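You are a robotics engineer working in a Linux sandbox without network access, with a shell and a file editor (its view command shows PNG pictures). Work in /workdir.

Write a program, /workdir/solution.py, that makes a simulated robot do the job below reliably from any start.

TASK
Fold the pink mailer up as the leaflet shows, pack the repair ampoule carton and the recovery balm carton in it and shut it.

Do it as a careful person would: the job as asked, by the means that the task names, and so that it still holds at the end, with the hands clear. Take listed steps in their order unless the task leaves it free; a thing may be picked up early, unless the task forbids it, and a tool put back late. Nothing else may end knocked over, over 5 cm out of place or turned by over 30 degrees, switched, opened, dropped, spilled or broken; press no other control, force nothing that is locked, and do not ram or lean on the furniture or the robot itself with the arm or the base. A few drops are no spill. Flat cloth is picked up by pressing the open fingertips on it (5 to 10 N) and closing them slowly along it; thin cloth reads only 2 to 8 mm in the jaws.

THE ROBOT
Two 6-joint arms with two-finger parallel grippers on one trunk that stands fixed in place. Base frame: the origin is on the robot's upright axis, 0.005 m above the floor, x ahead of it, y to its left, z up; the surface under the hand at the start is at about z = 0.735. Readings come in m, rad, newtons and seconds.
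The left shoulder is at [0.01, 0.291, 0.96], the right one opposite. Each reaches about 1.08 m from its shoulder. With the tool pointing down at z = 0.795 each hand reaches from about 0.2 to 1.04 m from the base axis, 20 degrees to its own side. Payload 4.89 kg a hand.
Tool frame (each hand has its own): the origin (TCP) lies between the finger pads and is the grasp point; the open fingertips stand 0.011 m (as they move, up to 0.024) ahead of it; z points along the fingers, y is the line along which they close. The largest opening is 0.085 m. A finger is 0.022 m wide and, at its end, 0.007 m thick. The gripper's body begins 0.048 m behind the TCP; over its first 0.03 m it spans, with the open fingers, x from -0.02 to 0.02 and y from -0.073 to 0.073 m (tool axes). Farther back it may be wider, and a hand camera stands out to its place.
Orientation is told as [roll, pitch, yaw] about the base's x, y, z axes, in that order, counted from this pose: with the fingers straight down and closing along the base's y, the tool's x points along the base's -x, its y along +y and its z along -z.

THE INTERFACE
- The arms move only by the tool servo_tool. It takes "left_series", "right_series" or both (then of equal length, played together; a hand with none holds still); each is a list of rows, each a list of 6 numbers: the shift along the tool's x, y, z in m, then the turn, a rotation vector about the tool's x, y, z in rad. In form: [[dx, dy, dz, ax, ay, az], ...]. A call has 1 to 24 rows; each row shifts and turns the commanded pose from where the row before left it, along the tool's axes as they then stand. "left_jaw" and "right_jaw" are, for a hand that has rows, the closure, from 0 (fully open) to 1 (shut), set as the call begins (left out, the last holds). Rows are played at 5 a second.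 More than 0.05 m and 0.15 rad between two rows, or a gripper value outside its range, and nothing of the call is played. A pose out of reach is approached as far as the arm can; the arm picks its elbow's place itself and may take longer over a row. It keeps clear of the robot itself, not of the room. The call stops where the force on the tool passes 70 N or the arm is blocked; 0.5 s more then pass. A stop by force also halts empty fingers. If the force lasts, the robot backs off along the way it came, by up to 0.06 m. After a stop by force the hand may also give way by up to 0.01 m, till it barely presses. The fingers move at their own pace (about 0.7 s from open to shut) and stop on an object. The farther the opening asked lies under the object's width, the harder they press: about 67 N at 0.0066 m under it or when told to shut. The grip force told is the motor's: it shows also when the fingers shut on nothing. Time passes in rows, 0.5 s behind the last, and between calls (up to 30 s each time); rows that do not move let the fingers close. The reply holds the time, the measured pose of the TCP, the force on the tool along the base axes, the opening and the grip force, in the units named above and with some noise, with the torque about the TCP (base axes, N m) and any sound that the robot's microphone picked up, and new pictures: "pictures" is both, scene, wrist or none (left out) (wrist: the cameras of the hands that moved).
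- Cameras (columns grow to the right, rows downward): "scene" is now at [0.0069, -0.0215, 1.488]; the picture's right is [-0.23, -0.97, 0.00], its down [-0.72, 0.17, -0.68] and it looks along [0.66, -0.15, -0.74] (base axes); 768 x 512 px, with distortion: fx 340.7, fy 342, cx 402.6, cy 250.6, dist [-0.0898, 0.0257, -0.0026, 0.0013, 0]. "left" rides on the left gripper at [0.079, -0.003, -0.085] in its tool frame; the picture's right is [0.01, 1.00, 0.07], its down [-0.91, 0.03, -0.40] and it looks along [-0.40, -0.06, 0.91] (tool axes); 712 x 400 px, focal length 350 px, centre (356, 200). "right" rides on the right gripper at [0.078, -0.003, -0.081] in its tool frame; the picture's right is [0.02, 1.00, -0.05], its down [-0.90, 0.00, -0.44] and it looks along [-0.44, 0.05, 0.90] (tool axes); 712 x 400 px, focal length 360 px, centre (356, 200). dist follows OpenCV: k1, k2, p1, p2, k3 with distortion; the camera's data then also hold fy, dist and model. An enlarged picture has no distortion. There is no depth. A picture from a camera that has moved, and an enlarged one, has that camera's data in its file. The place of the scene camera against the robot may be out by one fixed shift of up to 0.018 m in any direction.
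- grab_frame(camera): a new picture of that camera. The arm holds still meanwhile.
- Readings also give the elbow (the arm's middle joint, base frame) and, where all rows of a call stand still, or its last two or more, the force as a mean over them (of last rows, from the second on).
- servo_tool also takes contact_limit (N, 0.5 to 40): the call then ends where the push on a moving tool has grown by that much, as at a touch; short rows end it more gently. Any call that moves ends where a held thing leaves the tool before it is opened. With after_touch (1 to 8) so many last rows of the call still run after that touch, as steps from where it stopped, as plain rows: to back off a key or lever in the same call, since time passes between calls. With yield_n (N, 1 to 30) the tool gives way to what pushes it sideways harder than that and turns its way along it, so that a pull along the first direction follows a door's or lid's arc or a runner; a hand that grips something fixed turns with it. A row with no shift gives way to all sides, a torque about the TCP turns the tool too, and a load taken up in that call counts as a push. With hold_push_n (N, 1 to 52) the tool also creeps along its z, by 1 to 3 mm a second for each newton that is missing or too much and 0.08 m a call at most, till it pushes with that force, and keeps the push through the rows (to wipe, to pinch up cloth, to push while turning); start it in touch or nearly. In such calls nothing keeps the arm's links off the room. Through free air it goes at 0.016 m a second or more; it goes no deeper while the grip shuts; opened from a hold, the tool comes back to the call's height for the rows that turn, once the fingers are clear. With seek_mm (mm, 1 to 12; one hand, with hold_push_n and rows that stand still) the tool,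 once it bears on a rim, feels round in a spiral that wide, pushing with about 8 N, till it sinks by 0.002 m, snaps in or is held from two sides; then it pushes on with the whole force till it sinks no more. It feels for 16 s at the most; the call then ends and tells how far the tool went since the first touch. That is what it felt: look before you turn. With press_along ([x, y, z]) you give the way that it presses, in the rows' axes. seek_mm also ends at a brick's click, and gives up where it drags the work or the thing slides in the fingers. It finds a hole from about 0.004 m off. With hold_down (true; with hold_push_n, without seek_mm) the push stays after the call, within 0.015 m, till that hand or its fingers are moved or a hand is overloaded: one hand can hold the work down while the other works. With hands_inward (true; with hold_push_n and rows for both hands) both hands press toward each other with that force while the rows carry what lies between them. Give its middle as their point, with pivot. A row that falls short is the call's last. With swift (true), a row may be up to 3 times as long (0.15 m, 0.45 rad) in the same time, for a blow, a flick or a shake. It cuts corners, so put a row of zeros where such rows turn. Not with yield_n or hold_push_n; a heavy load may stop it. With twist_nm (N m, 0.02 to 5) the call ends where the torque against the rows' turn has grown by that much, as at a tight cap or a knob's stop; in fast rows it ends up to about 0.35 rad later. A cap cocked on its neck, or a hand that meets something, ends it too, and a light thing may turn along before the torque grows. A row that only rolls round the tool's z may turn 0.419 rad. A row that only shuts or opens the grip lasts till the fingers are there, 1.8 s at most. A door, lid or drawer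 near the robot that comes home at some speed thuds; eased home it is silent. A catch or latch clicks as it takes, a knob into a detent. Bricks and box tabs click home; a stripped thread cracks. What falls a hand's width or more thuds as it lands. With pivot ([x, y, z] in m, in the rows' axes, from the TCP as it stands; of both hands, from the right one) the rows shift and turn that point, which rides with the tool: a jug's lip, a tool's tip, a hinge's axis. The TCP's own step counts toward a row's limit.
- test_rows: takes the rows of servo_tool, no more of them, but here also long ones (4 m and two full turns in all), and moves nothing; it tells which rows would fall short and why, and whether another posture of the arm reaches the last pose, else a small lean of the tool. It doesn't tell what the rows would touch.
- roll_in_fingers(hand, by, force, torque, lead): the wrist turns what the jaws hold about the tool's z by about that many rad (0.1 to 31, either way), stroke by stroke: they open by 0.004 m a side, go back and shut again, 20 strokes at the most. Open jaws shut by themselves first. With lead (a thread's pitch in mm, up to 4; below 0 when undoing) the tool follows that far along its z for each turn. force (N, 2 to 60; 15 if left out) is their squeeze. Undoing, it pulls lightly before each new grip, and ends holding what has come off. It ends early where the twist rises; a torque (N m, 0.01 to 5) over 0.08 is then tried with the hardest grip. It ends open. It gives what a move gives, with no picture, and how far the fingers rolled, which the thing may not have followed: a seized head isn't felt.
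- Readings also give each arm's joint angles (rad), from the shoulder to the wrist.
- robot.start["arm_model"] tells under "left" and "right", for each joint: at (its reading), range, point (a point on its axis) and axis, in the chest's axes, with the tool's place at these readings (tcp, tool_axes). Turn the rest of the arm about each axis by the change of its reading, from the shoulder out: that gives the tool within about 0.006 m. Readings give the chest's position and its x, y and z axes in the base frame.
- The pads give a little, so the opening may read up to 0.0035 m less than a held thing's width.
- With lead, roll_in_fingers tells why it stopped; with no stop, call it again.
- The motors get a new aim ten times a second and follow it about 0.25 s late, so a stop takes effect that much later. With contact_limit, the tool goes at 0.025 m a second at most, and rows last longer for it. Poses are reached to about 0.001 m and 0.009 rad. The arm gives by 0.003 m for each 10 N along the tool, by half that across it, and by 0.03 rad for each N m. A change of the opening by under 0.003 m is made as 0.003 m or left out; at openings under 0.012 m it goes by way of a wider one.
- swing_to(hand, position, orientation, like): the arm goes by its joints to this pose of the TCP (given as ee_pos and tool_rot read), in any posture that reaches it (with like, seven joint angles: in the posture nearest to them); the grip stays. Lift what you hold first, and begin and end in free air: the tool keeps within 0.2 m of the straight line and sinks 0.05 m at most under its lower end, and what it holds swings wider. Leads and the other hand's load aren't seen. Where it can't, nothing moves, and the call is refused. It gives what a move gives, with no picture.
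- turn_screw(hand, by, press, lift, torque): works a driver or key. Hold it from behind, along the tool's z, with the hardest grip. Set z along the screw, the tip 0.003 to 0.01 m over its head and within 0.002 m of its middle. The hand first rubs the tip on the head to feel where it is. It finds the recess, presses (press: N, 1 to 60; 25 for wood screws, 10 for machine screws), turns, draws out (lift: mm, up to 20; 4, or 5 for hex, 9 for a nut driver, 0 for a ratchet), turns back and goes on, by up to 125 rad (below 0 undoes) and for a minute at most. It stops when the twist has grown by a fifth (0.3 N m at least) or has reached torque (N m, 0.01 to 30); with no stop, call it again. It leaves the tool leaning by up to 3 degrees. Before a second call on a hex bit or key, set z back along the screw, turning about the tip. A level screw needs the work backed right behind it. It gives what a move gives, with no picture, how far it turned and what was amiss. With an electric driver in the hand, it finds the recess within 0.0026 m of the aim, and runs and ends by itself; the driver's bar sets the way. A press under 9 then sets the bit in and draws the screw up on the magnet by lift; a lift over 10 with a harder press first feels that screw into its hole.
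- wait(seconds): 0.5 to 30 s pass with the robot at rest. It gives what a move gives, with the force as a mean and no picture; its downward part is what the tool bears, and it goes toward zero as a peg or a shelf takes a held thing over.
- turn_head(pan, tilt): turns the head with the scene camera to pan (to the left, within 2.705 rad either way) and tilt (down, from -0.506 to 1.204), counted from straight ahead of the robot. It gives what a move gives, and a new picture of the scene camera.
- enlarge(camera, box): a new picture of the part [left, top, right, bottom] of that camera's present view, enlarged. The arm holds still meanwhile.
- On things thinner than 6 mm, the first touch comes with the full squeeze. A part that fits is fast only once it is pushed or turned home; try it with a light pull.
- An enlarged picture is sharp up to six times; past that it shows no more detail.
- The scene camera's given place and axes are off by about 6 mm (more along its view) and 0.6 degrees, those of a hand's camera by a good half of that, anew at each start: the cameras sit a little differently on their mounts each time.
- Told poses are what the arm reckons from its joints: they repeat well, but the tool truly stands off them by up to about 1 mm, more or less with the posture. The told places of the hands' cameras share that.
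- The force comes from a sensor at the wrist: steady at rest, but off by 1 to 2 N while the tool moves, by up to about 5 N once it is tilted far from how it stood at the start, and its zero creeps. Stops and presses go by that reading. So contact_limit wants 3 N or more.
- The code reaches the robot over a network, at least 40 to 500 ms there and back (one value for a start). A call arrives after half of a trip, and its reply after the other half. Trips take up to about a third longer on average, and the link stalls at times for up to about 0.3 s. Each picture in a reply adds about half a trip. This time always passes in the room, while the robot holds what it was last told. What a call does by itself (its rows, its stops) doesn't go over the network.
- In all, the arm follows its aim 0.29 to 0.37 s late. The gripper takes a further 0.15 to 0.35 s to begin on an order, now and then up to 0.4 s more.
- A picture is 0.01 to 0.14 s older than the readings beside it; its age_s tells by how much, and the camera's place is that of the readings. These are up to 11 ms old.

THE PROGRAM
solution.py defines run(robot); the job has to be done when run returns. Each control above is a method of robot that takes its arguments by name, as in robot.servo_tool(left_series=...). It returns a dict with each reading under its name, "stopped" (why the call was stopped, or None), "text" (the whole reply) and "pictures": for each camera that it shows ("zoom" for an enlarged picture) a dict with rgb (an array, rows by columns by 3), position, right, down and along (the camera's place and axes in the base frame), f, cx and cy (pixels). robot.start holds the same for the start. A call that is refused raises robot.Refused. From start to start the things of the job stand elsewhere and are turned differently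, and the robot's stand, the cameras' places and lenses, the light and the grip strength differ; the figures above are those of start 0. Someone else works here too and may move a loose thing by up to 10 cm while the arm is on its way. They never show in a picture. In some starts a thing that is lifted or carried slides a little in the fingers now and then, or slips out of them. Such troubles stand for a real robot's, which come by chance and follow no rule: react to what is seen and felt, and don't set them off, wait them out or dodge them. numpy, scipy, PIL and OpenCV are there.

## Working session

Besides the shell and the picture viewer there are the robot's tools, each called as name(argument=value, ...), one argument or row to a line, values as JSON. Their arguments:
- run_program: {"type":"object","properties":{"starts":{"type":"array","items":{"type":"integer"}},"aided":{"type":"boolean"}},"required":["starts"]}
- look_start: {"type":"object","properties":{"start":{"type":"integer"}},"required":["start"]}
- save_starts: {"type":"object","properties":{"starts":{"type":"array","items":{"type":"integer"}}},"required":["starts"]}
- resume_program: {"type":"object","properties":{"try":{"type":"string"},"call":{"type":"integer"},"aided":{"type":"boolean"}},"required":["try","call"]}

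Start 0 reads:
time_s: 0.0
left_ee_pos: [0.5539, 0.0867, 1.0045]
left_tool_rot: [0.0, 0.0, 0.0]
left_force: [0.0, 0.0, 0.0]
left_moment: [0.0, 0.0, 0.0]
left_width: 0.0852
left_grasp_force: 0.0
left_joint angles: [0.367, 0.26, 0.0, 1.634, 1.892, 1.571, 0.367]
left_elbow: [0.1589, 0.374, 1.371]
right_ee_pos: [0.5953, -0.4417, 1.0648]
right_tool_rot: [0.002, 0.002, 0.0]
right_force: [0.0, 0.0, 0.0]
right_moment: [0.0, 0.0, 0.0]
right_width: 0.0852
right_grasp_force: 0.1
right_joint angles: [-0.293, 0.082, 0.0, 1.686, 1.766, 1.569, -0.293]
right_elbow: [0.0949, -0.423, 1.384]
chest position: [-0.0, -0.0, 0.96]
chest axes: [[1.0, 0.0, 0.0], [0.0, 1.0, 0.0], [0.0, 0.0, 1.0]]
head pan, tilt: [-0.227, 0.829]
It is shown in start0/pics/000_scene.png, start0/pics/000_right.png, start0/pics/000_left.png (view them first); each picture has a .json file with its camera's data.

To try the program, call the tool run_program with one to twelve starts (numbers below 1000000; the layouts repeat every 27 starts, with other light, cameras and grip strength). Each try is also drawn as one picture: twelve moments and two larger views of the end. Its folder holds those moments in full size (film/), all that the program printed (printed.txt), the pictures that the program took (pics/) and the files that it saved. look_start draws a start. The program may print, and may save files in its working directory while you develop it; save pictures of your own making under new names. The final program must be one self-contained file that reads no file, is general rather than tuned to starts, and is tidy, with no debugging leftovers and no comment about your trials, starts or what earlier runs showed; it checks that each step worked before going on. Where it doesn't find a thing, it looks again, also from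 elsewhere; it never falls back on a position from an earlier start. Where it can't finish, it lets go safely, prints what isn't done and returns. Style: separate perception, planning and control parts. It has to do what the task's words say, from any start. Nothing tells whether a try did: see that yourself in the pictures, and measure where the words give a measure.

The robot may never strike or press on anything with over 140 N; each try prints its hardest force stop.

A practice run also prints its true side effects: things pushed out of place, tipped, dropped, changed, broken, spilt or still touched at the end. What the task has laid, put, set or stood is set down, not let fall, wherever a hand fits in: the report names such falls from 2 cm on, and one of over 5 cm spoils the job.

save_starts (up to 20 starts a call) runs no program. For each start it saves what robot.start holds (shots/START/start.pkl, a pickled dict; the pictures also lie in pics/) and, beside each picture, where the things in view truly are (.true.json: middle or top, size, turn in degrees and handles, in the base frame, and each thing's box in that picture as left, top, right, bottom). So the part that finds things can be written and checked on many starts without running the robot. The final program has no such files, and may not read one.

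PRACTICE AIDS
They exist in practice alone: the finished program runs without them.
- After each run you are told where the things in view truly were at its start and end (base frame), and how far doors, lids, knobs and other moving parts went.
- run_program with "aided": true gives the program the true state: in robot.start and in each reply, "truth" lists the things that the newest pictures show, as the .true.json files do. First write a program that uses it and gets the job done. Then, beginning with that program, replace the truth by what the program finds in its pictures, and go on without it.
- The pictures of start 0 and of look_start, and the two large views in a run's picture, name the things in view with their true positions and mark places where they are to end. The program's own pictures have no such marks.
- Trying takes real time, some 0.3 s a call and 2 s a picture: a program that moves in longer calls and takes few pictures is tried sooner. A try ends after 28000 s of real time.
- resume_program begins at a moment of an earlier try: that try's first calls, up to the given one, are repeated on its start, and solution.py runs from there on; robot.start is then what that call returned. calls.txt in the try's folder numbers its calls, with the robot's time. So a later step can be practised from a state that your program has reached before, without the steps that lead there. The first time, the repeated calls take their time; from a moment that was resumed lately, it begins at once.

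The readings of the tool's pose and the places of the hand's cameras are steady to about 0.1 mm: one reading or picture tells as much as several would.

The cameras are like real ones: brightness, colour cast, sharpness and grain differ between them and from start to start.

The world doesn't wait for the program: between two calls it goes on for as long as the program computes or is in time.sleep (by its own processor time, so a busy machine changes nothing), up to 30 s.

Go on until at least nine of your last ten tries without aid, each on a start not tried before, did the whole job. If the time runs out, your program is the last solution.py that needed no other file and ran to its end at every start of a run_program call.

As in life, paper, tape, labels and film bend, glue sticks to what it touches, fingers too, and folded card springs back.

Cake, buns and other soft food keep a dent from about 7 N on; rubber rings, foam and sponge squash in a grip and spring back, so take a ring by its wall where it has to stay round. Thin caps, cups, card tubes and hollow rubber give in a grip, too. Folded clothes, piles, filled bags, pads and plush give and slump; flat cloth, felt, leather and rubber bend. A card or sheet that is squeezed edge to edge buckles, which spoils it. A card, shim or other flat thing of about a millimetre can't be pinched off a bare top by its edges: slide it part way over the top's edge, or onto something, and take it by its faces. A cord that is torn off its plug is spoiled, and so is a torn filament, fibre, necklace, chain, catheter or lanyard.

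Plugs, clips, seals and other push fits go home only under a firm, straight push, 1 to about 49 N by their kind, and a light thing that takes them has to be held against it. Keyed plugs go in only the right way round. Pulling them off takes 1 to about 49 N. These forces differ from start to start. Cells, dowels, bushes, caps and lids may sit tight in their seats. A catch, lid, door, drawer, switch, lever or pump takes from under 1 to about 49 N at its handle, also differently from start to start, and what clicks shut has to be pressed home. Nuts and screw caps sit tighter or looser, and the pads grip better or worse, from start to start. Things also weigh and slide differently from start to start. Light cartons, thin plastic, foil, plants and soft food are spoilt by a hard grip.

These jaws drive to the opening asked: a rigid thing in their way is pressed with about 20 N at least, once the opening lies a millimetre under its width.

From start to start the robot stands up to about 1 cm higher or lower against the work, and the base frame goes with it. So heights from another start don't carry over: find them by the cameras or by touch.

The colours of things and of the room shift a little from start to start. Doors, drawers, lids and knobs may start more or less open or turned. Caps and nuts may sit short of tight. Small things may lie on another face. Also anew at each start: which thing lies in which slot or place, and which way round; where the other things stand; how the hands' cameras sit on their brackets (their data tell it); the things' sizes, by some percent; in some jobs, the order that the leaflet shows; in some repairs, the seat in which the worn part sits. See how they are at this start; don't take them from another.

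```bash
cd /workdir; ls -laR . | head -50; cat start0/pics/*.json; nproc; free -g; python3 -V
```

```text
.:
total 16
drwxr-xr-x  4 agent agent 4096 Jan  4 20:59 .
drwxr-xr-x 22 root  root  4096 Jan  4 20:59 ..
drwxr-xr-x  2 agent agent 4096 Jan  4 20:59 pics
drwxr-xr-x  3 agent agent 4096 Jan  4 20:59 start0

./pics:
total 8
drwxr-xr-x 2 agent agent 4096 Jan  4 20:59 .
drwxr-xr-x 4 agent agent 4096 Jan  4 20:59 ..

./start0:
total 12
drwxr-xr-x 3 agent agent 4096 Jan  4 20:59 .
drwxr-xr-x 4 agent agent 4096 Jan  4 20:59 ..
drwxr-xr-x 2 agent agent 4096 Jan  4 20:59 pics

./start0/pics:
total 1428
drwxr-xr-x 2 agent agent   4096 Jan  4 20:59 .
drwxr-xr-x 3 agent agent   4096 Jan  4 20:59 ..
-rw-r--r-- 1 agent agent    199 Jan  1  1970 000_left.json
-rw-r--r-- 1 agent agent 414353 Jan  1  1970 000_left.png
-rw-r--r-- 1 agent agent    199 Jan  1  1970 000_right.json
-rw-r--r-- 1 agent agent 399333 Jan  1  1970 000_right.png
-rw-r--r-- 1 agent agent    278 Jan  1  1970 000_scene.json
-rw-r--r-- 1 agent agent 618873 Jan  1  1970 000_scene.png
{"position": [0.4742, 0.0841, 1.0889], "right": [-0.0077, 0.998, -0.0629], "down": [0.9147, 0.0325, 0.4028], "along": [0.4041, -0.0545, -0.9131], "f": 350.5, "cx": 356.0, "cy": 200.0, "age_s": 0.108}{"position": [0.5169, -0.4448, 1.1455], "right": [-0.0205, 0.9985, 0.0522], "down": [0.8999, -0.0043, 0.436], "along": [0.4356, 0.0559, -0.8984], "f": 359.9, "cx": 356.0, "cy": 200.0, "age_s": 0.096}{"position": [0.0069, -0.0215, 1.488], "right": [-0.2256, -0.9742, 0.0], "down": [-0.7183, 0.1663, -0.6755], "along": [0.6581, -0.1524, -0.7373], "f": 340.7, "cx": 402.6, "cy": 250.6, "fy": 342.0, "dist": [-0.0898, 0.0257, -0.0026, 0.0013, 0], "model": "radial", "age_s": 0.122}2
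               total        used        free      shared  buff/cache   available
Mem:               3           0           3           0           0           3
Swap:              0           0           0
Python 3.13.15
```

View /workdir/start0/pics/000_scene.png

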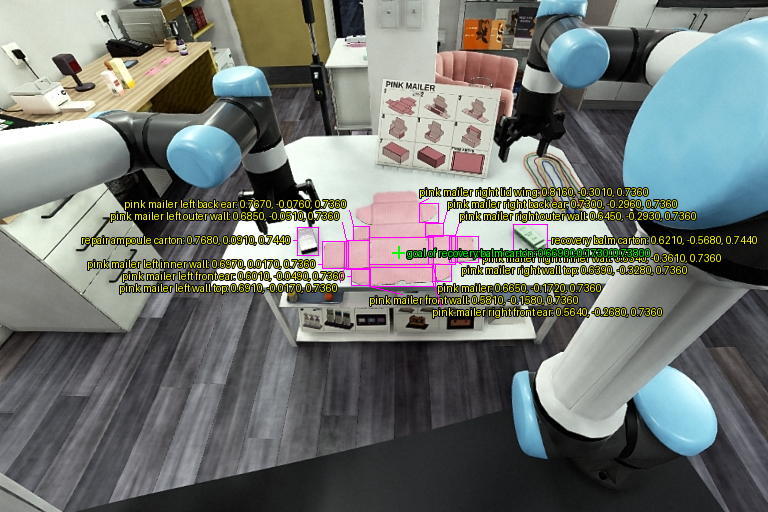

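View /workdir/start0/pics/000_right.png

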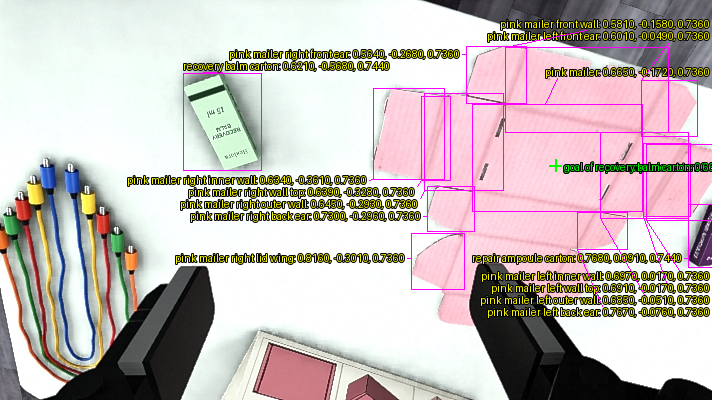

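View /workdir/start0/pics/000_left.png

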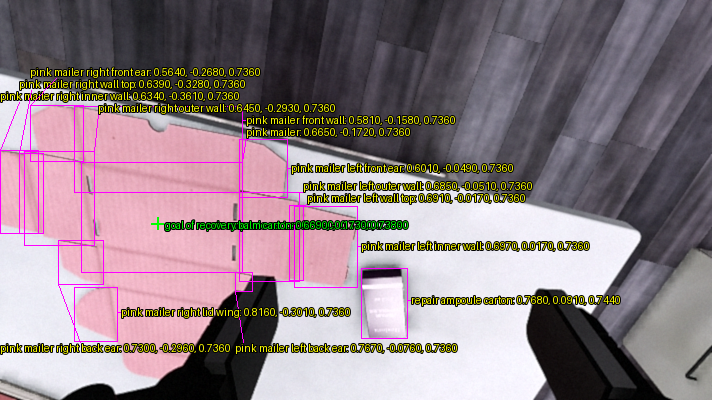

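save_starts(
  starts=[0,1,2,3,4,5,6,7,8,9,10,11],
)

```text
shots/0: start.pkl, pics/000_scene.true.json, pics/000_right.true.json, pics/000_left.true.json
shots/1: start.pkl, pics/000_scene.true.json, pics/000_right.true.json, pics/000_left.true.json
shots/2: start.pkl, pics/000_scene.true.json, pics/000_right.true.json, pics/000_left.true.json
shots/3: start.pkl, pics/000_scene.true.json, pics/000_right.true.json, pics/000_left.true.json
shots/4: start.pkl, pics/000_scene.true.json, pics/000_right.true.json, pics/000_left.true.json
shots/5: start.pkl, pics/000_scene.true.json, pics/000_right.true.json, pics/000_left.true.json
shots/6: start.pkl, pics/000_scene.true.json, pics/000_right.true.json, pics/000_left.true.json
shots/7: start.pkl, pics/000_scene.true.json, pics/000_right.true.json, pics/000_left.true.json
shots/8: start.pkl, pics/000_scene.true.json, pics/000_right.true.json, pics/000_left.true.json
shots/9: start.pkl, pics/000_scene.true.json, pics/000_right.true.json, pics/000_left.true.json
shots/10: start.pkl, pics/000_scene.true.json, pics/000_right.true.json, pics/000_left.true.json
shots/11: start.pkl, pics/000_scene.true.json, pics/000_right.true.json, pics/000_left.true.json
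```

```bash
cd /workdir; cat > solution.py <<'EOF'
import numpy as np
def run(robot):
    s = robot.start
    print(s.keys())
    print(s['text'])
    print(s.get('truth'))
    print(s['arm_model'])
    r = robot.enlarge(camera='scene', box=[365,70,515,185])
    print(r.keys(), r['text'])
    for b in ([375,75,445,125],[410,85,500,130],[375,110,450,145],[420,112,500,152],[370,135,450,175],[420,140,500,182],[290,170,560,300]):
        robot.enlarge(camera='scene', box=b)
    robot.enlarge(camera='right', box=[360,30,712,340])
    robot.enlarge(camera='right', box=[360,40,540,240])
    robot.enlarge(camera='left', box=[200,120,420,350])
EOF
```

```text
(no output)
```

run_program(
  starts=[0],
  aided=true,
)

```text
start 0: the program ran to its end; ended at 2 s after 11 calls; force stops 0; side effects: none; picture: runs/002_start0/film.png
truly, at the start (base frame, m): pink mailer middle [0.665, -0.172, 0.736], turned -99.0 degrees; repair ampoule carton middle [0.768, 0.091, 0.744], turned -83.0 degrees; pink mailer inside top [0.669, -0.173, 0.738], turned -99.0 degrees; recovery balm carton middle [0.621, -0.568, 0.744], turned -71.0 degrees; pink mailer left front ear middle [0.601, -0.049, 0.736], turned to -0.0 degrees (shut 90.0, open 0.0); pink mailer left inner wall middle [0.697, 0.017, 0.736], turned to 0.0 degrees (shut 90.0, open 0.0); pink mailer left wall top middle [0.691, -0.017, 0.736], turned to 0.0 degrees (shut 90.0, open 0.0); pink mailer left outer wall middle [0.685, -0.051, 0.736], turned to -0.0 degrees (shut 90.0, open 0.0); pink mailer right inner wall middle [0.634, -0.361, 0.736], turned to 0.0 degrees (shut 90.0, open 0.0); pink mailer right wall top middle [0.639, -0.328, 0.736], turned to 0.0 degrees (shut 90.0, open 0.0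); pink mailer front wall middle [0.581, -0.158, 0.736], turned to 0.0 degrees (shut 90.0, open 0.0); pink mailer right outer wall middle [0.645, -0.293, 0.736], turned to -0.0 degrees (shut 90.0, open 0.0); pink mailer right front ear middle [0.564, -0.268, 0.736], turned to -0.0 degrees (shut 90.0, open 0.0); pink mailer left back ear middle [0.767, -0.076, 0.736], turned to 0.0 degrees (shut 90.0, open 0.0); pink mailer right back ear middle [0.73, -0.296, 0.736], turned to 0.0 degrees (shut 90.0, open 0.0); pink mailer right lid wing middle [0.816, -0.301, 0.736], turned to 0.0 degrees (shut 90.0, open 0.0)
truly, at the end (base frame, m): pink mailer middle [0.665, -0.172, 0.736], turned -99.0 degrees; repair ampoule carton middle [0.768, 0.091, 0.744], turned -83.0 degrees; pink mailer inside top [0.669, -0.173, 0.738], turned -99.0 degrees; recovery balm carton middle [0.621, -0.568, 0.744], turned -71.0 degrees; pink mailer left front ear middle [0.601, -0.049, 0.736], turned to -0.0 degrees (shut 90.0, open 0.0); pink mailer left inner wall middle [0.697, 0.017, 0.736], turned to 0.0 degrees (shut 90.0, open 0.0); pink mailer left wall top middle [0.691, -0.017, 0.736], turned to 0.0 degrees (shut 90.0, open 0.0); pink mailer left outer wall middle [0.685, -0.051, 0.736], turned to -0.0 degrees (shut 90.0, open 0.0); pink mailer right inner wall middle [0.634, -0.361, 0.736], turned to 0.0 degrees (shut 90.0, open 0.0); pink mailer right wall top middle [0.639, -0.328, 0.736], turned to 0.0 degrees (shut 90.0, open 0.0); pink mailer front wall middle [0.581, -0.158, 0.736], turned to 0.0 degrees (shut 90.0, open 0.0); pink mailer right outer wall middle [0.645, -0.293, 0.736], turned to -0.0 degrees (shut 90.0, open 0.0); pink mailer right front ear middle [0.564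, -0.268, 0.736], turned to -0.0 degrees (shut 90.0, open 0.0); pink mailer left back ear middle [0.767, -0.076, 0.736], turned to 0.0 degrees (shut 90.0, open 0.0); pink mailer right back ear middle [0.73, -0.296, 0.736], turned to 0.0 degrees (shut 90.0, open 0.0); pink mailer right lid wing middle [0.816, -0.301, 0.736], turned to 0.0 degrees (shut 90.0, open 0.0)
truly, parts that move: pink mailer left front ear turns from 90 (shut) to 0 (open) degrees: -0 at the start, -0 to -0 on the way, -0 at the end; pink mailer left inner wall turns from 90 (shut) to 0 (open) degrees: 0 at the start, 0 to 0 on the way, 0 at the end; pink mailer left wall top turns from 90 (shut) to 0 (open) degrees: 0 at the start, 0 to 0 on the way, 0 at the end; pink mailer left outer wall turns from 90 (shut) to 0 (open) degrees: -0 at the start, -0 to -0 on the way, -0 at the end; pink mailer right inner wall turns from 90 (shut) to 0 (open) degrees: 0 at the start, 0 to 0 on the way, 0 at the end; pink mailer right wall top turns from 90 (shut) to 0 (open) degrees: 0 at the start, 0 to 0 on the way, 0 at the end; pink mailer front wall turns from 90 (shut) to 0 (open) degrees: 0 at the start, 0 to 0 on the way, 0 at the end; pink mailer right outer wall turns from 90 (shut) to 0 (open) degrees: -0 at the start, -0 to -0 on the way, -0 at the end
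 0.736], 'handles': [[0.565, -0.287, 0.736]], 'moves': 'turns', 'axis': [-0.99, 0.16, 0.0], 'pivot': [0.566, -0.244, 0.736], 'now': -0.0, 'shut_open': [90.0, 0.0]}, {'name': 'pink mailer left back ear', 'centre': [0.767, -0.076, 0.736], 'handles': [[0.766, -0.058, 0.736]], 'moves': 'turns', 'axis': [0.99, -0.16, 0.0], 'pivot': [0.765, -0.1, 0.736], 'now': 0.0, 'shut_open': [90.0, 0.0]}, {'name': 'pink mailer right back ear', 'centre': [0.73, -0.296, 0.736], 'handles': [[0.723, -0.313, 0.736]], 'moves': 'turns', 'axis': [-0.99, 0.16, 0.0], 'pivot': [0.736, -0.273, 0.736], 'now': 0.0, 'shut_open': [90.0, 0.0]}, {'name': 'pink mailer right lid wing', 'centre': [0.816, -0.301, 0.736], 'handles': [[0.822, -0.326, 0.736]], 'moves': 'turns', 'axis': [-0.99, 0.16, 0.0], 'pivot': [0.818, -0.278, 0.736], 'now': 0.0, 'shut_open': [90.0, 0.0]}]
{'left': {'at': [0.36687, 0.25918, 0.0, 1.6338, 1.89229, 1.57149, 0.36704], 'range': [[-2.96706, 2.96706], [-1.65806, 1.95477], [0.0, 0.0], [0.03491, 2.86234], [-1.15192, 4.76475], [-2.96706, 2.96706], [-3.05433, 3.05433]], 'point': [[0.06, 0.42, 0.0], [0.0105, 0.2912, 0.0], [0.0105, 0.2912, 0.0], [0.1592, 0.3744, 0.4108], [0.5062, 0.241, 0.2867], [0.4607, 0.1224, 0.2867], [0.554, 0.0866, 0.1866]], 'axis': [[0.0, 0.0, -1.0], [0.3588, 0.9334, 0.0], [0.0, 0.0, 0.0], [0.3588, 0.9334, 0.0], [-0.3588, -0.9334, 0.0], [0.9334, -0.3588, -0.0007], [0.0004, -0.0009, 1.0]], 'slides': [False, False, False, False, False, False, False], 'tcp': [0.5539, 0.0868, 0.0446], 'tool_axes': [[-1.0, -0.0001, 0.0004], [-0.0001, 1.0, 0.0009], [-0.0004, 0.0009, -1.0]]}, 'right': {'at': [-0.29391, 0.08186, 0.0, 1.68546, 1.76558, 1.56923, -0.29356], 'range': [[-2.96706, 2.96706], [-1.65806, 1.95477], [0.0, 0.0], [0.03491, 2.86234], [-1.15192, 4.76475], [-2.96706, 2.96706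], [-3.05433, 3.05433]], 'point': [[0.06, -0.42, 0.0], [0.1, -0.2879, 0.0], [0.1, -0.2879, 0.0], [0.0953, -0.4234, 0.4236], [0.4633, -0.5348, 0.3471], [0.5, -0.4132, 0.3471], [0.5956, -0.442, 0.2469]], 'axis': [[0.0, 0.0, 1.0], [0.2897, 0.9571, 0.0], [0.0, 0.0, 0.0], [0.2897, 0.9571, 0.0], [-0.2897, -0.9571, 0.0], [-0.9571, 0.2897, 0.0017], [-0.0012, 0.0019, -1.0]], 'slides': [False, False, False, False, False, False, False], 'tcp': [0.5955, -0.4417, 0.1049], 'tool_axes': [[-1.0, 0.0004, 0.0012], [0.0004, 1.0, 0.0019], [-0.0012, 0.0019, -1.0]]}}
dict_keys(['stopped', 'text', '4.29 times; it has an f, cx and cy of its own', 'truth', 'pictures']) 4.29 times; it has an f, cx and cy of its own
```

```bash
cd /workdir; ls -R runs | head -50; cat runs/002_start0/printed.txt; cat runs/002_start0/calls.txt
```

```text
runs:
002_start0

runs/002_start0:
calls.txt
film
film.png
pics
printed.txt
solution.py

runs/002_start0/film:
00_0s.png
01_0s.png
02_0s.png
03_0s.png
04_0s.png
05_0s.png
06_2s.png
07_2s.png
08_2s.png
09_2s.png
10_2s.png
11_2s.png

runs/002_start0/pics:
000_left.json
000_left.png
000_right.json
000_right.png
000_scene.json
000_scene.png
001_zoom.json
001_zoom.png
002_zoom.json
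002_zoom.png
003_zoom.json
003_zoom.png
004_zoom.json
004_zoom.png
005_zoom.json
005_zoom.png
006_zoom.json
006_zoom.png
007_zoom.json
007_zoom.png
008_zoom.json
008_zoom.png
009_zoom.json
009_zoom.png
dict_keys(['stopped', 'text', 'time_s', 'left_ee_pos', 'left_tool_rot', 'left_force', 'left_moment', 'left_width', 'left_grasp_force', 'left_joint angles', 'left_elbow', 'right_ee_pos', 'right_tool_rot', 'right_force', 'right_moment', 'right_width', 'right_grasp_force', 'right_joint angles', 'right_elbow', 'chest position', 'chest axes', 'head pan, tilt', 'truth', 'pictures', 'arm_model'])
time_s: 0.0
left_ee_pos: [0.5539, 0.0867, 1.0045]
left_tool_rot: [0.0, 0.0, 0.0]
left_force: [0.0, 0.0, 0.0]
left_moment: [0.0, 0.0, 0.0]
left_width: 0.0852
left_grasp_force: 0.0
left_joint angles: [0.367, 0.26, 0.0, 1.634, 1.892, 1.571, 0.367]
left_elbow: [0.1589, 0.374, 1.371]
right_ee_pos: [0.5953, -0.4417, 1.0648]
right_tool_rot: [0.002, 0.002, 0.0]
right_force: [0.0, 0.0, 0.0]
right_moment: [0.0, 0.0, 0.0]
right_width: 0.0852
right_grasp_force: 0.1
right_joint angles: [-0.293, 0.082, 0.0, 1.686, 1.766, 1.569, -0.293]
right_elbow: [0.0949, -0.423, 1.384]
chest position: [-0.0, -0.0, 0.96]
chest axes: [[1.0, 0.0, 0.0], [0.0, 1.0, 0.0], [0.0, 0.0, 1.0]]
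head pan, tilt: [-0.227, 0.829]
[{'name': 'pink mailer', 'centre': [0.665, -0.172, 0.736], 'size': [0.181, 0.108, 0.003], 'yaw': -99.0, 'tilt': 0, 'foot_top_z': [0.735, 0.738]}, {'name': 'repair ampoule carton', 'centre': [0.768, 0.091, 0.744], 'size': [0.048, 0.093, 0.018], 'yaw': -83.0, 'tilt': 0, 'foot_top_z': [0.735, 0.753]}, {'name': 'pink mailer inside', 'top': [0.669, -0.173, 0.738], 'size': [0.137, 0.081], 'yaw': -99.0}, {'name': 'recovery balm carton', 'centre': [0.621, -0.568, 0.744], 'size': [0.041, 0.097, 0.019], 'yaw': -71.0, 'tilt': 0, 'foot_top_z': [0.735, 0.753]}, {'name': 'pink mailer left front ear', 'centre': [0.601, -0.049, 0.736], 'handles': [[0.607, -0.031, 0.736]], 'moves': 'turns', 'axis': [0.99, -0.16, 0.0], 'pivot': [0.595, -0.072, 0.736], 'now': -0.0, 'shut_open': [90.0, 0.0]}, {'name': 'pink mailer left inner wall', 'centre': [0.697, 0.017, 0.736], 'handles': [[0.701, 0.04, 0.736]], 'moves': 'turns', 'axis': [0.99, -0.16, 0.0], 'pivot': [0.692, -0.014, 0.736], 'now': 0.0, 'shut_open': [90.0, 0.0]}, {'name': 'pink mailer left wall top', 'centre': [0.691, -0.017, 0.736], 'moves': 'turns', 'axis': [0.99, -0.16, 0.0], 'pivot': [0.691, -0.021, 0.736], 'now': 0.0, 'shut_open': [90.0, 0.0]}, {'name': 'pink mailer left outer wall', 'centre': [0.685, -0.051, 0.736], 'moves': 'turns', 'axis': [0.99, -0.16, 0.0], 'pivot': [0.68, -0.083, 0.736], 'now': -0.0, 'shut_open': [90.0, 0.0]}, {'name': 'pink mailer right inner wall', 'centre': [0.634, -0.361, 0.736], 'handles': [[0.63, -0.384, 0.736]], 'moves': 'turns', 'axis': [-0.99, 0.16, 0.0], 'pivot': [0.639, -0.331, 0.736], 'now': 0.0, 'shut_open': [90.0, 0.0]}, {'name': 'pink mailer right wall top', 'centre': [0.639, -0.328, 0.736], 'moves': 'turns', 'axis': [-0.99, 0.16, 0.0], 'pivot': [0.64, -0.324, 0.736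], 'now': 0.0, 'shut_open': [90.0, 0.0]}, {'name': 'pink mailer front wall', 'centre': [0.581, -0.158, 0.736], 'moves': 'turns', 'axis': [0.16, 0.99, 0.0], 'pivot': [0.612, -0.163, 0.736], 'now': 0.0, 'shut_open': [90.0, 0.0]}, {'name': 'pink mailer right outer wall', 'centre': [0.645, -0.293, 0.736], 'moves': 'turns', 'axis': [-0.99, 0.16, 0.0], 'pivot': [0.65, -0.262, 0.736], 'now': -0.0, 'shut_open': [90.0, 0.0]}, {'name': 'pink mailer right front ear', 'centre': [0.564, -0.268, 0.736], 'handles': [[0.565, -0.287, 0.736]], 'moves': 'turns', 'axis': [-0.99, 0.16, 0.0], 'pivot': [0.566, -0.244, 0.736], 'now': -0.0, 'shut_open': [90.0, 0.0]}, {'name': 'pink mailer left back ear', 'centre': [0.767, -0.076, 0.736], 'handles': [[0.766, -0.058, 0.736]], 'moves': 'turns', 'axis': [0.99, -0.16, 0.0], 'pivot': [0.765, -0.1, 0.736], 'now': 0.0, 'shut_open': [90.0, 0.0]}, {'name': 'pink mailer right back ear', 'centre': [0.73, -0.296, 0.736], 'handles': [[0.723, -0.313, 0.736]], 'moves': 'turns', 'axis': [-0.99, 0.16, 0.0], 'pivot': [0.736, -0.273, 0.736], 'now': 0.0, 'shut_open': [90.0, 0.0]}, {'name': 'pink mailer right lid wing', 'centre': [0.816, -0.301, 0.736], 'handles': [[0.822, -0.326, 0.736]], 'moves': 'turns', 'axis': [-0.99, 0.16, 0.0], 'pivot': [0.818, -0.278, 0.736], 'now': 0.0, 'shut_open': [90.0, 0.0]}]
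{'left': {'at': [0.36687, 0.25918, 0.0, 1.6338, 1.89229, 1.57149, 0.36704], 'range': [[-2.96706, 2.96706], [-1.65806, 1.95477], [0.0, 0.0], [0.03491, 2.86234], [-1.15192, 4.76475], [-2.96706, 2.96706], [-3.05433, 3.05433]], 'point': [[0.06, 0.42, 0.0], [0.0105, 0.2912, 0.0], [0.0105, 0.2912, 0.0], [0.1592, 0.3744, 0.4108], [0.5062, 0.241, 0.2867], [0.4607, 0.1224, 0.2867], [0.554, 0.0866, 0.1866]], 'axis': [[0.0, 0.0, -1.0], [0.3588, 0.9334, 0.0], [0.0, 0.0, 0.0], [0.3588, 0.9334, 0.0], [-0.3588, -0.9334, 0.0], [0.9334, -0.3588, -0.0007], [0.0004, -0.0009, 1.0]], 'slides': [False, False, False, False, False, False, False], 'tcp': [0.5539, 0.0868, 0.0446], 'tool_axes': [[-1.0, -0.0001, 0.0004], [-0.0001, 1.0, 0.0009], [-0.0004, 0.0009, -1.0]]}, 'right': {'at': [-0.29391, 0.08186, 0.0, 1.68546, 1.76558, 1.56923, -0.29356], 'range': [[-2.96706, 2.96706], [-1.65806, 1.95477], [0.0, 0.0], [0.03491, 2.86234], [-1.15192, 4.76475], [-2.96706, 2.96706], [-3.05433, 3.05433]], 'point': [[0.06, -0.42, 0.0], [0.1, -0.2879, 0.0], [0.1, -0.2879, 0.0], [0.0953, -0.4234, 0.4236], [0.4633, -0.5348, 0.3471], [0.5, -0.4132, 0.3471], [0.5956, -0.442, 0.2469]], 'axis': [[0.0, 0.0, 1.0], [0.2897, 0.9571, 0.0], [0.0, 0.0, 0.0], [0.2897, 0.9571, 0.0], [-0.2897, -0.9571, 0.0], [-0.9571, 0.2897, 0.0017], [-0.0012, 0.0019, -1.0]], 'slides': [False, False, False, False, False, False, False], 'tcp': [0.5955, -0.4417, 0.1049], 'tool_axes': [[-1.0, 0.0004, 0.0012], [0.0004, 1.0, 0.0019], [-0.0012, 0.0019, -1.0]]}}
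dict_keys(['stopped', 'text', '4.29 times; it has an f, cx and cy of its own', 'truth', 'pictures']) 4.29 times; it has an f, cx and cy of its own
1 0.1 s enlarge
2 0.2 s enlarge
3 0.4 s enlarge
4 0.5 s enlarge
5 0.7 s enlarge
6 0.8 s enlarge
7 0.9 s enlarge
8 1.1 s enlarge
9 1.2 s enlarge
10 1.3 s enlarge
11 1.5 s enlarge
```

View /workdir/runs/002_start0/pics/001_zoom.png

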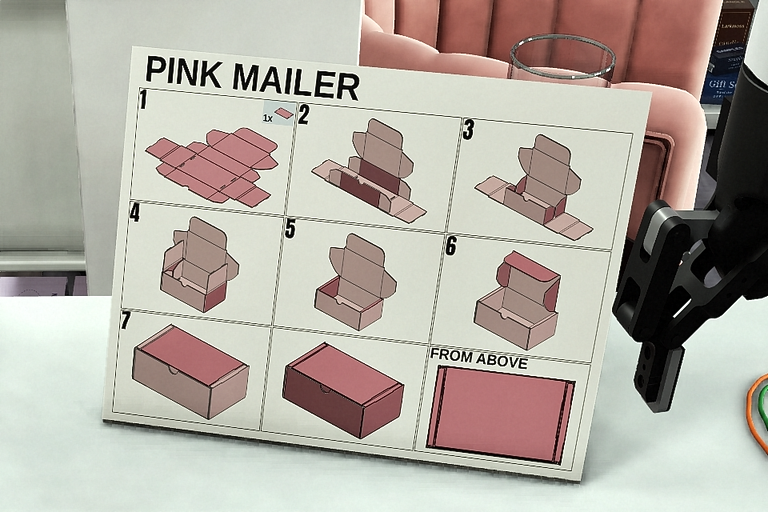

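View /workdir/runs/002_start0/film.png

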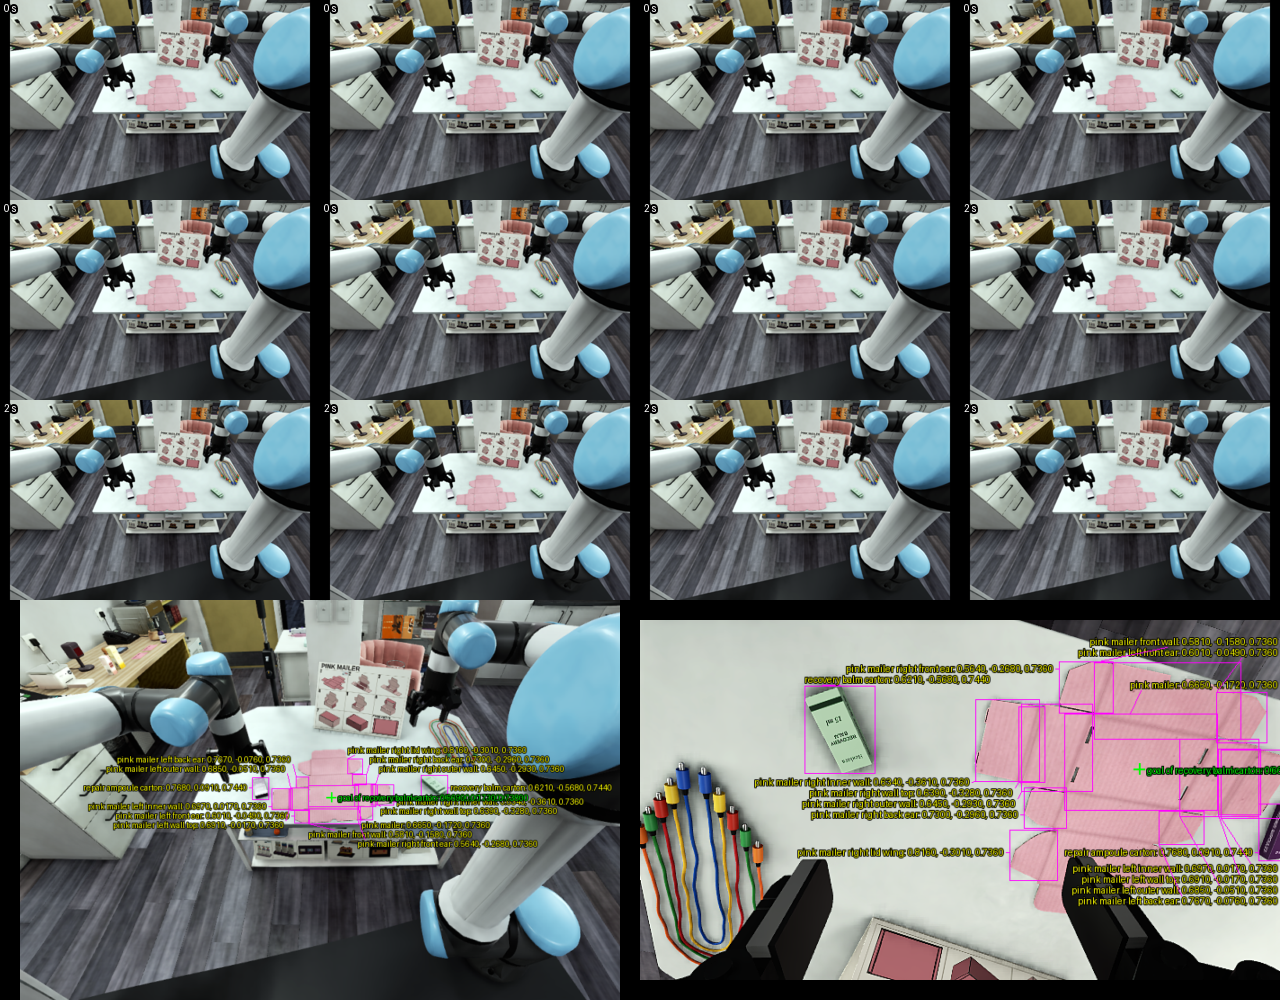

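View /workdir/runs/002_start0/pics/009_zoom.png

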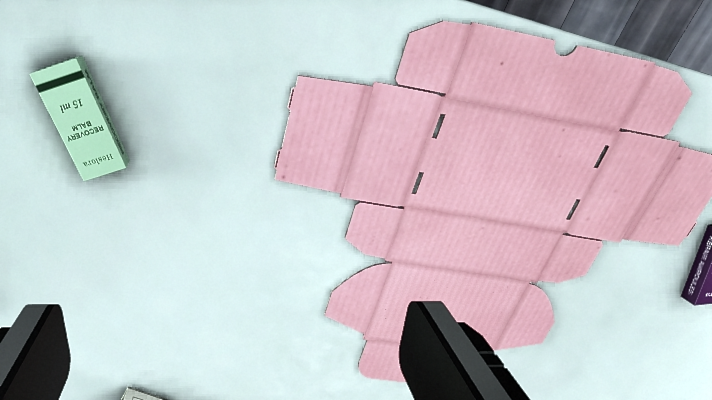

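View /workdir/runs/002_start0/pics/008_zoom.png

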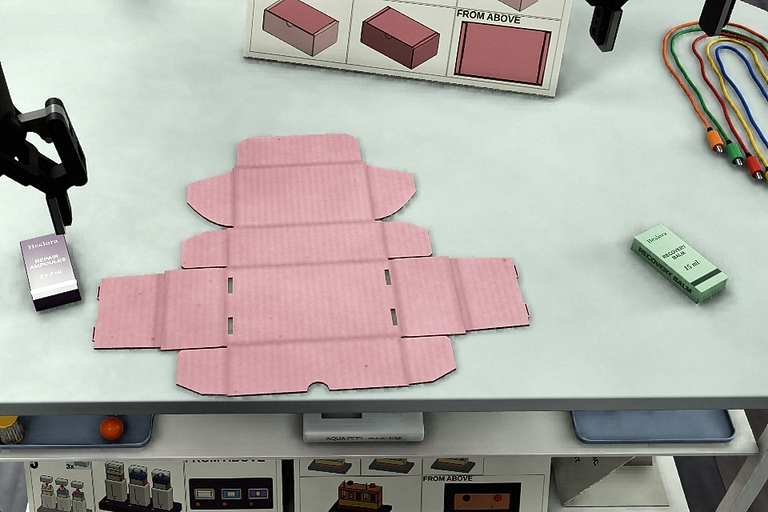

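```bash
cd /workdir; python3 -c "
from PIL import Image
ims=[Image.open(f'runs/002_start0/pics/00{i}_zoom.png') for i in (2,3,4,5,6,7)]
print([i.size for i in ims])
W=Image.new('RGB',(768*2,512*3))
for k,i in enumerate(ims): W.paste(i,((k%2)*768,(k//2)*512))
W.save('pics/leaf.png')
ims=[Image.open(f'shots/{i}/pics/000_scene.png') for i in range(12)]
W=Image.new('RGB',(512*3,341*4))
for k,i in enumerate(ims): W.paste(i.resize((512,341)),((k%3)*512,(k//3)*341))
W.save('pics/starts.png')
"; python3 -c "import mujoco" ; pip list 2>/dev/null; which gcc g++ cc clang
```

```text
[(768, 512), (768, 512), (768, 512), (768, 512), (768, 512), (768, 512)]which: no gcc in (/usr/local/sbin:/usr/local/bin:/usr/sbin:/usr/bin:/sbin:/bin)
which: no g++ in (/usr/local/sbin:/usr/local/bin:/usr/sbin:/usr/bin:/sbin:/bin)
which: no cc in (/usr/local/sbin:/usr/local/bin:/usr/sbin:/usr/bin:/sbin:/bin)
which: no clang in (/usr/local/sbin:/usr/local/bin:/usr/sbin:/usr/bin:/sbin:/bin)
```

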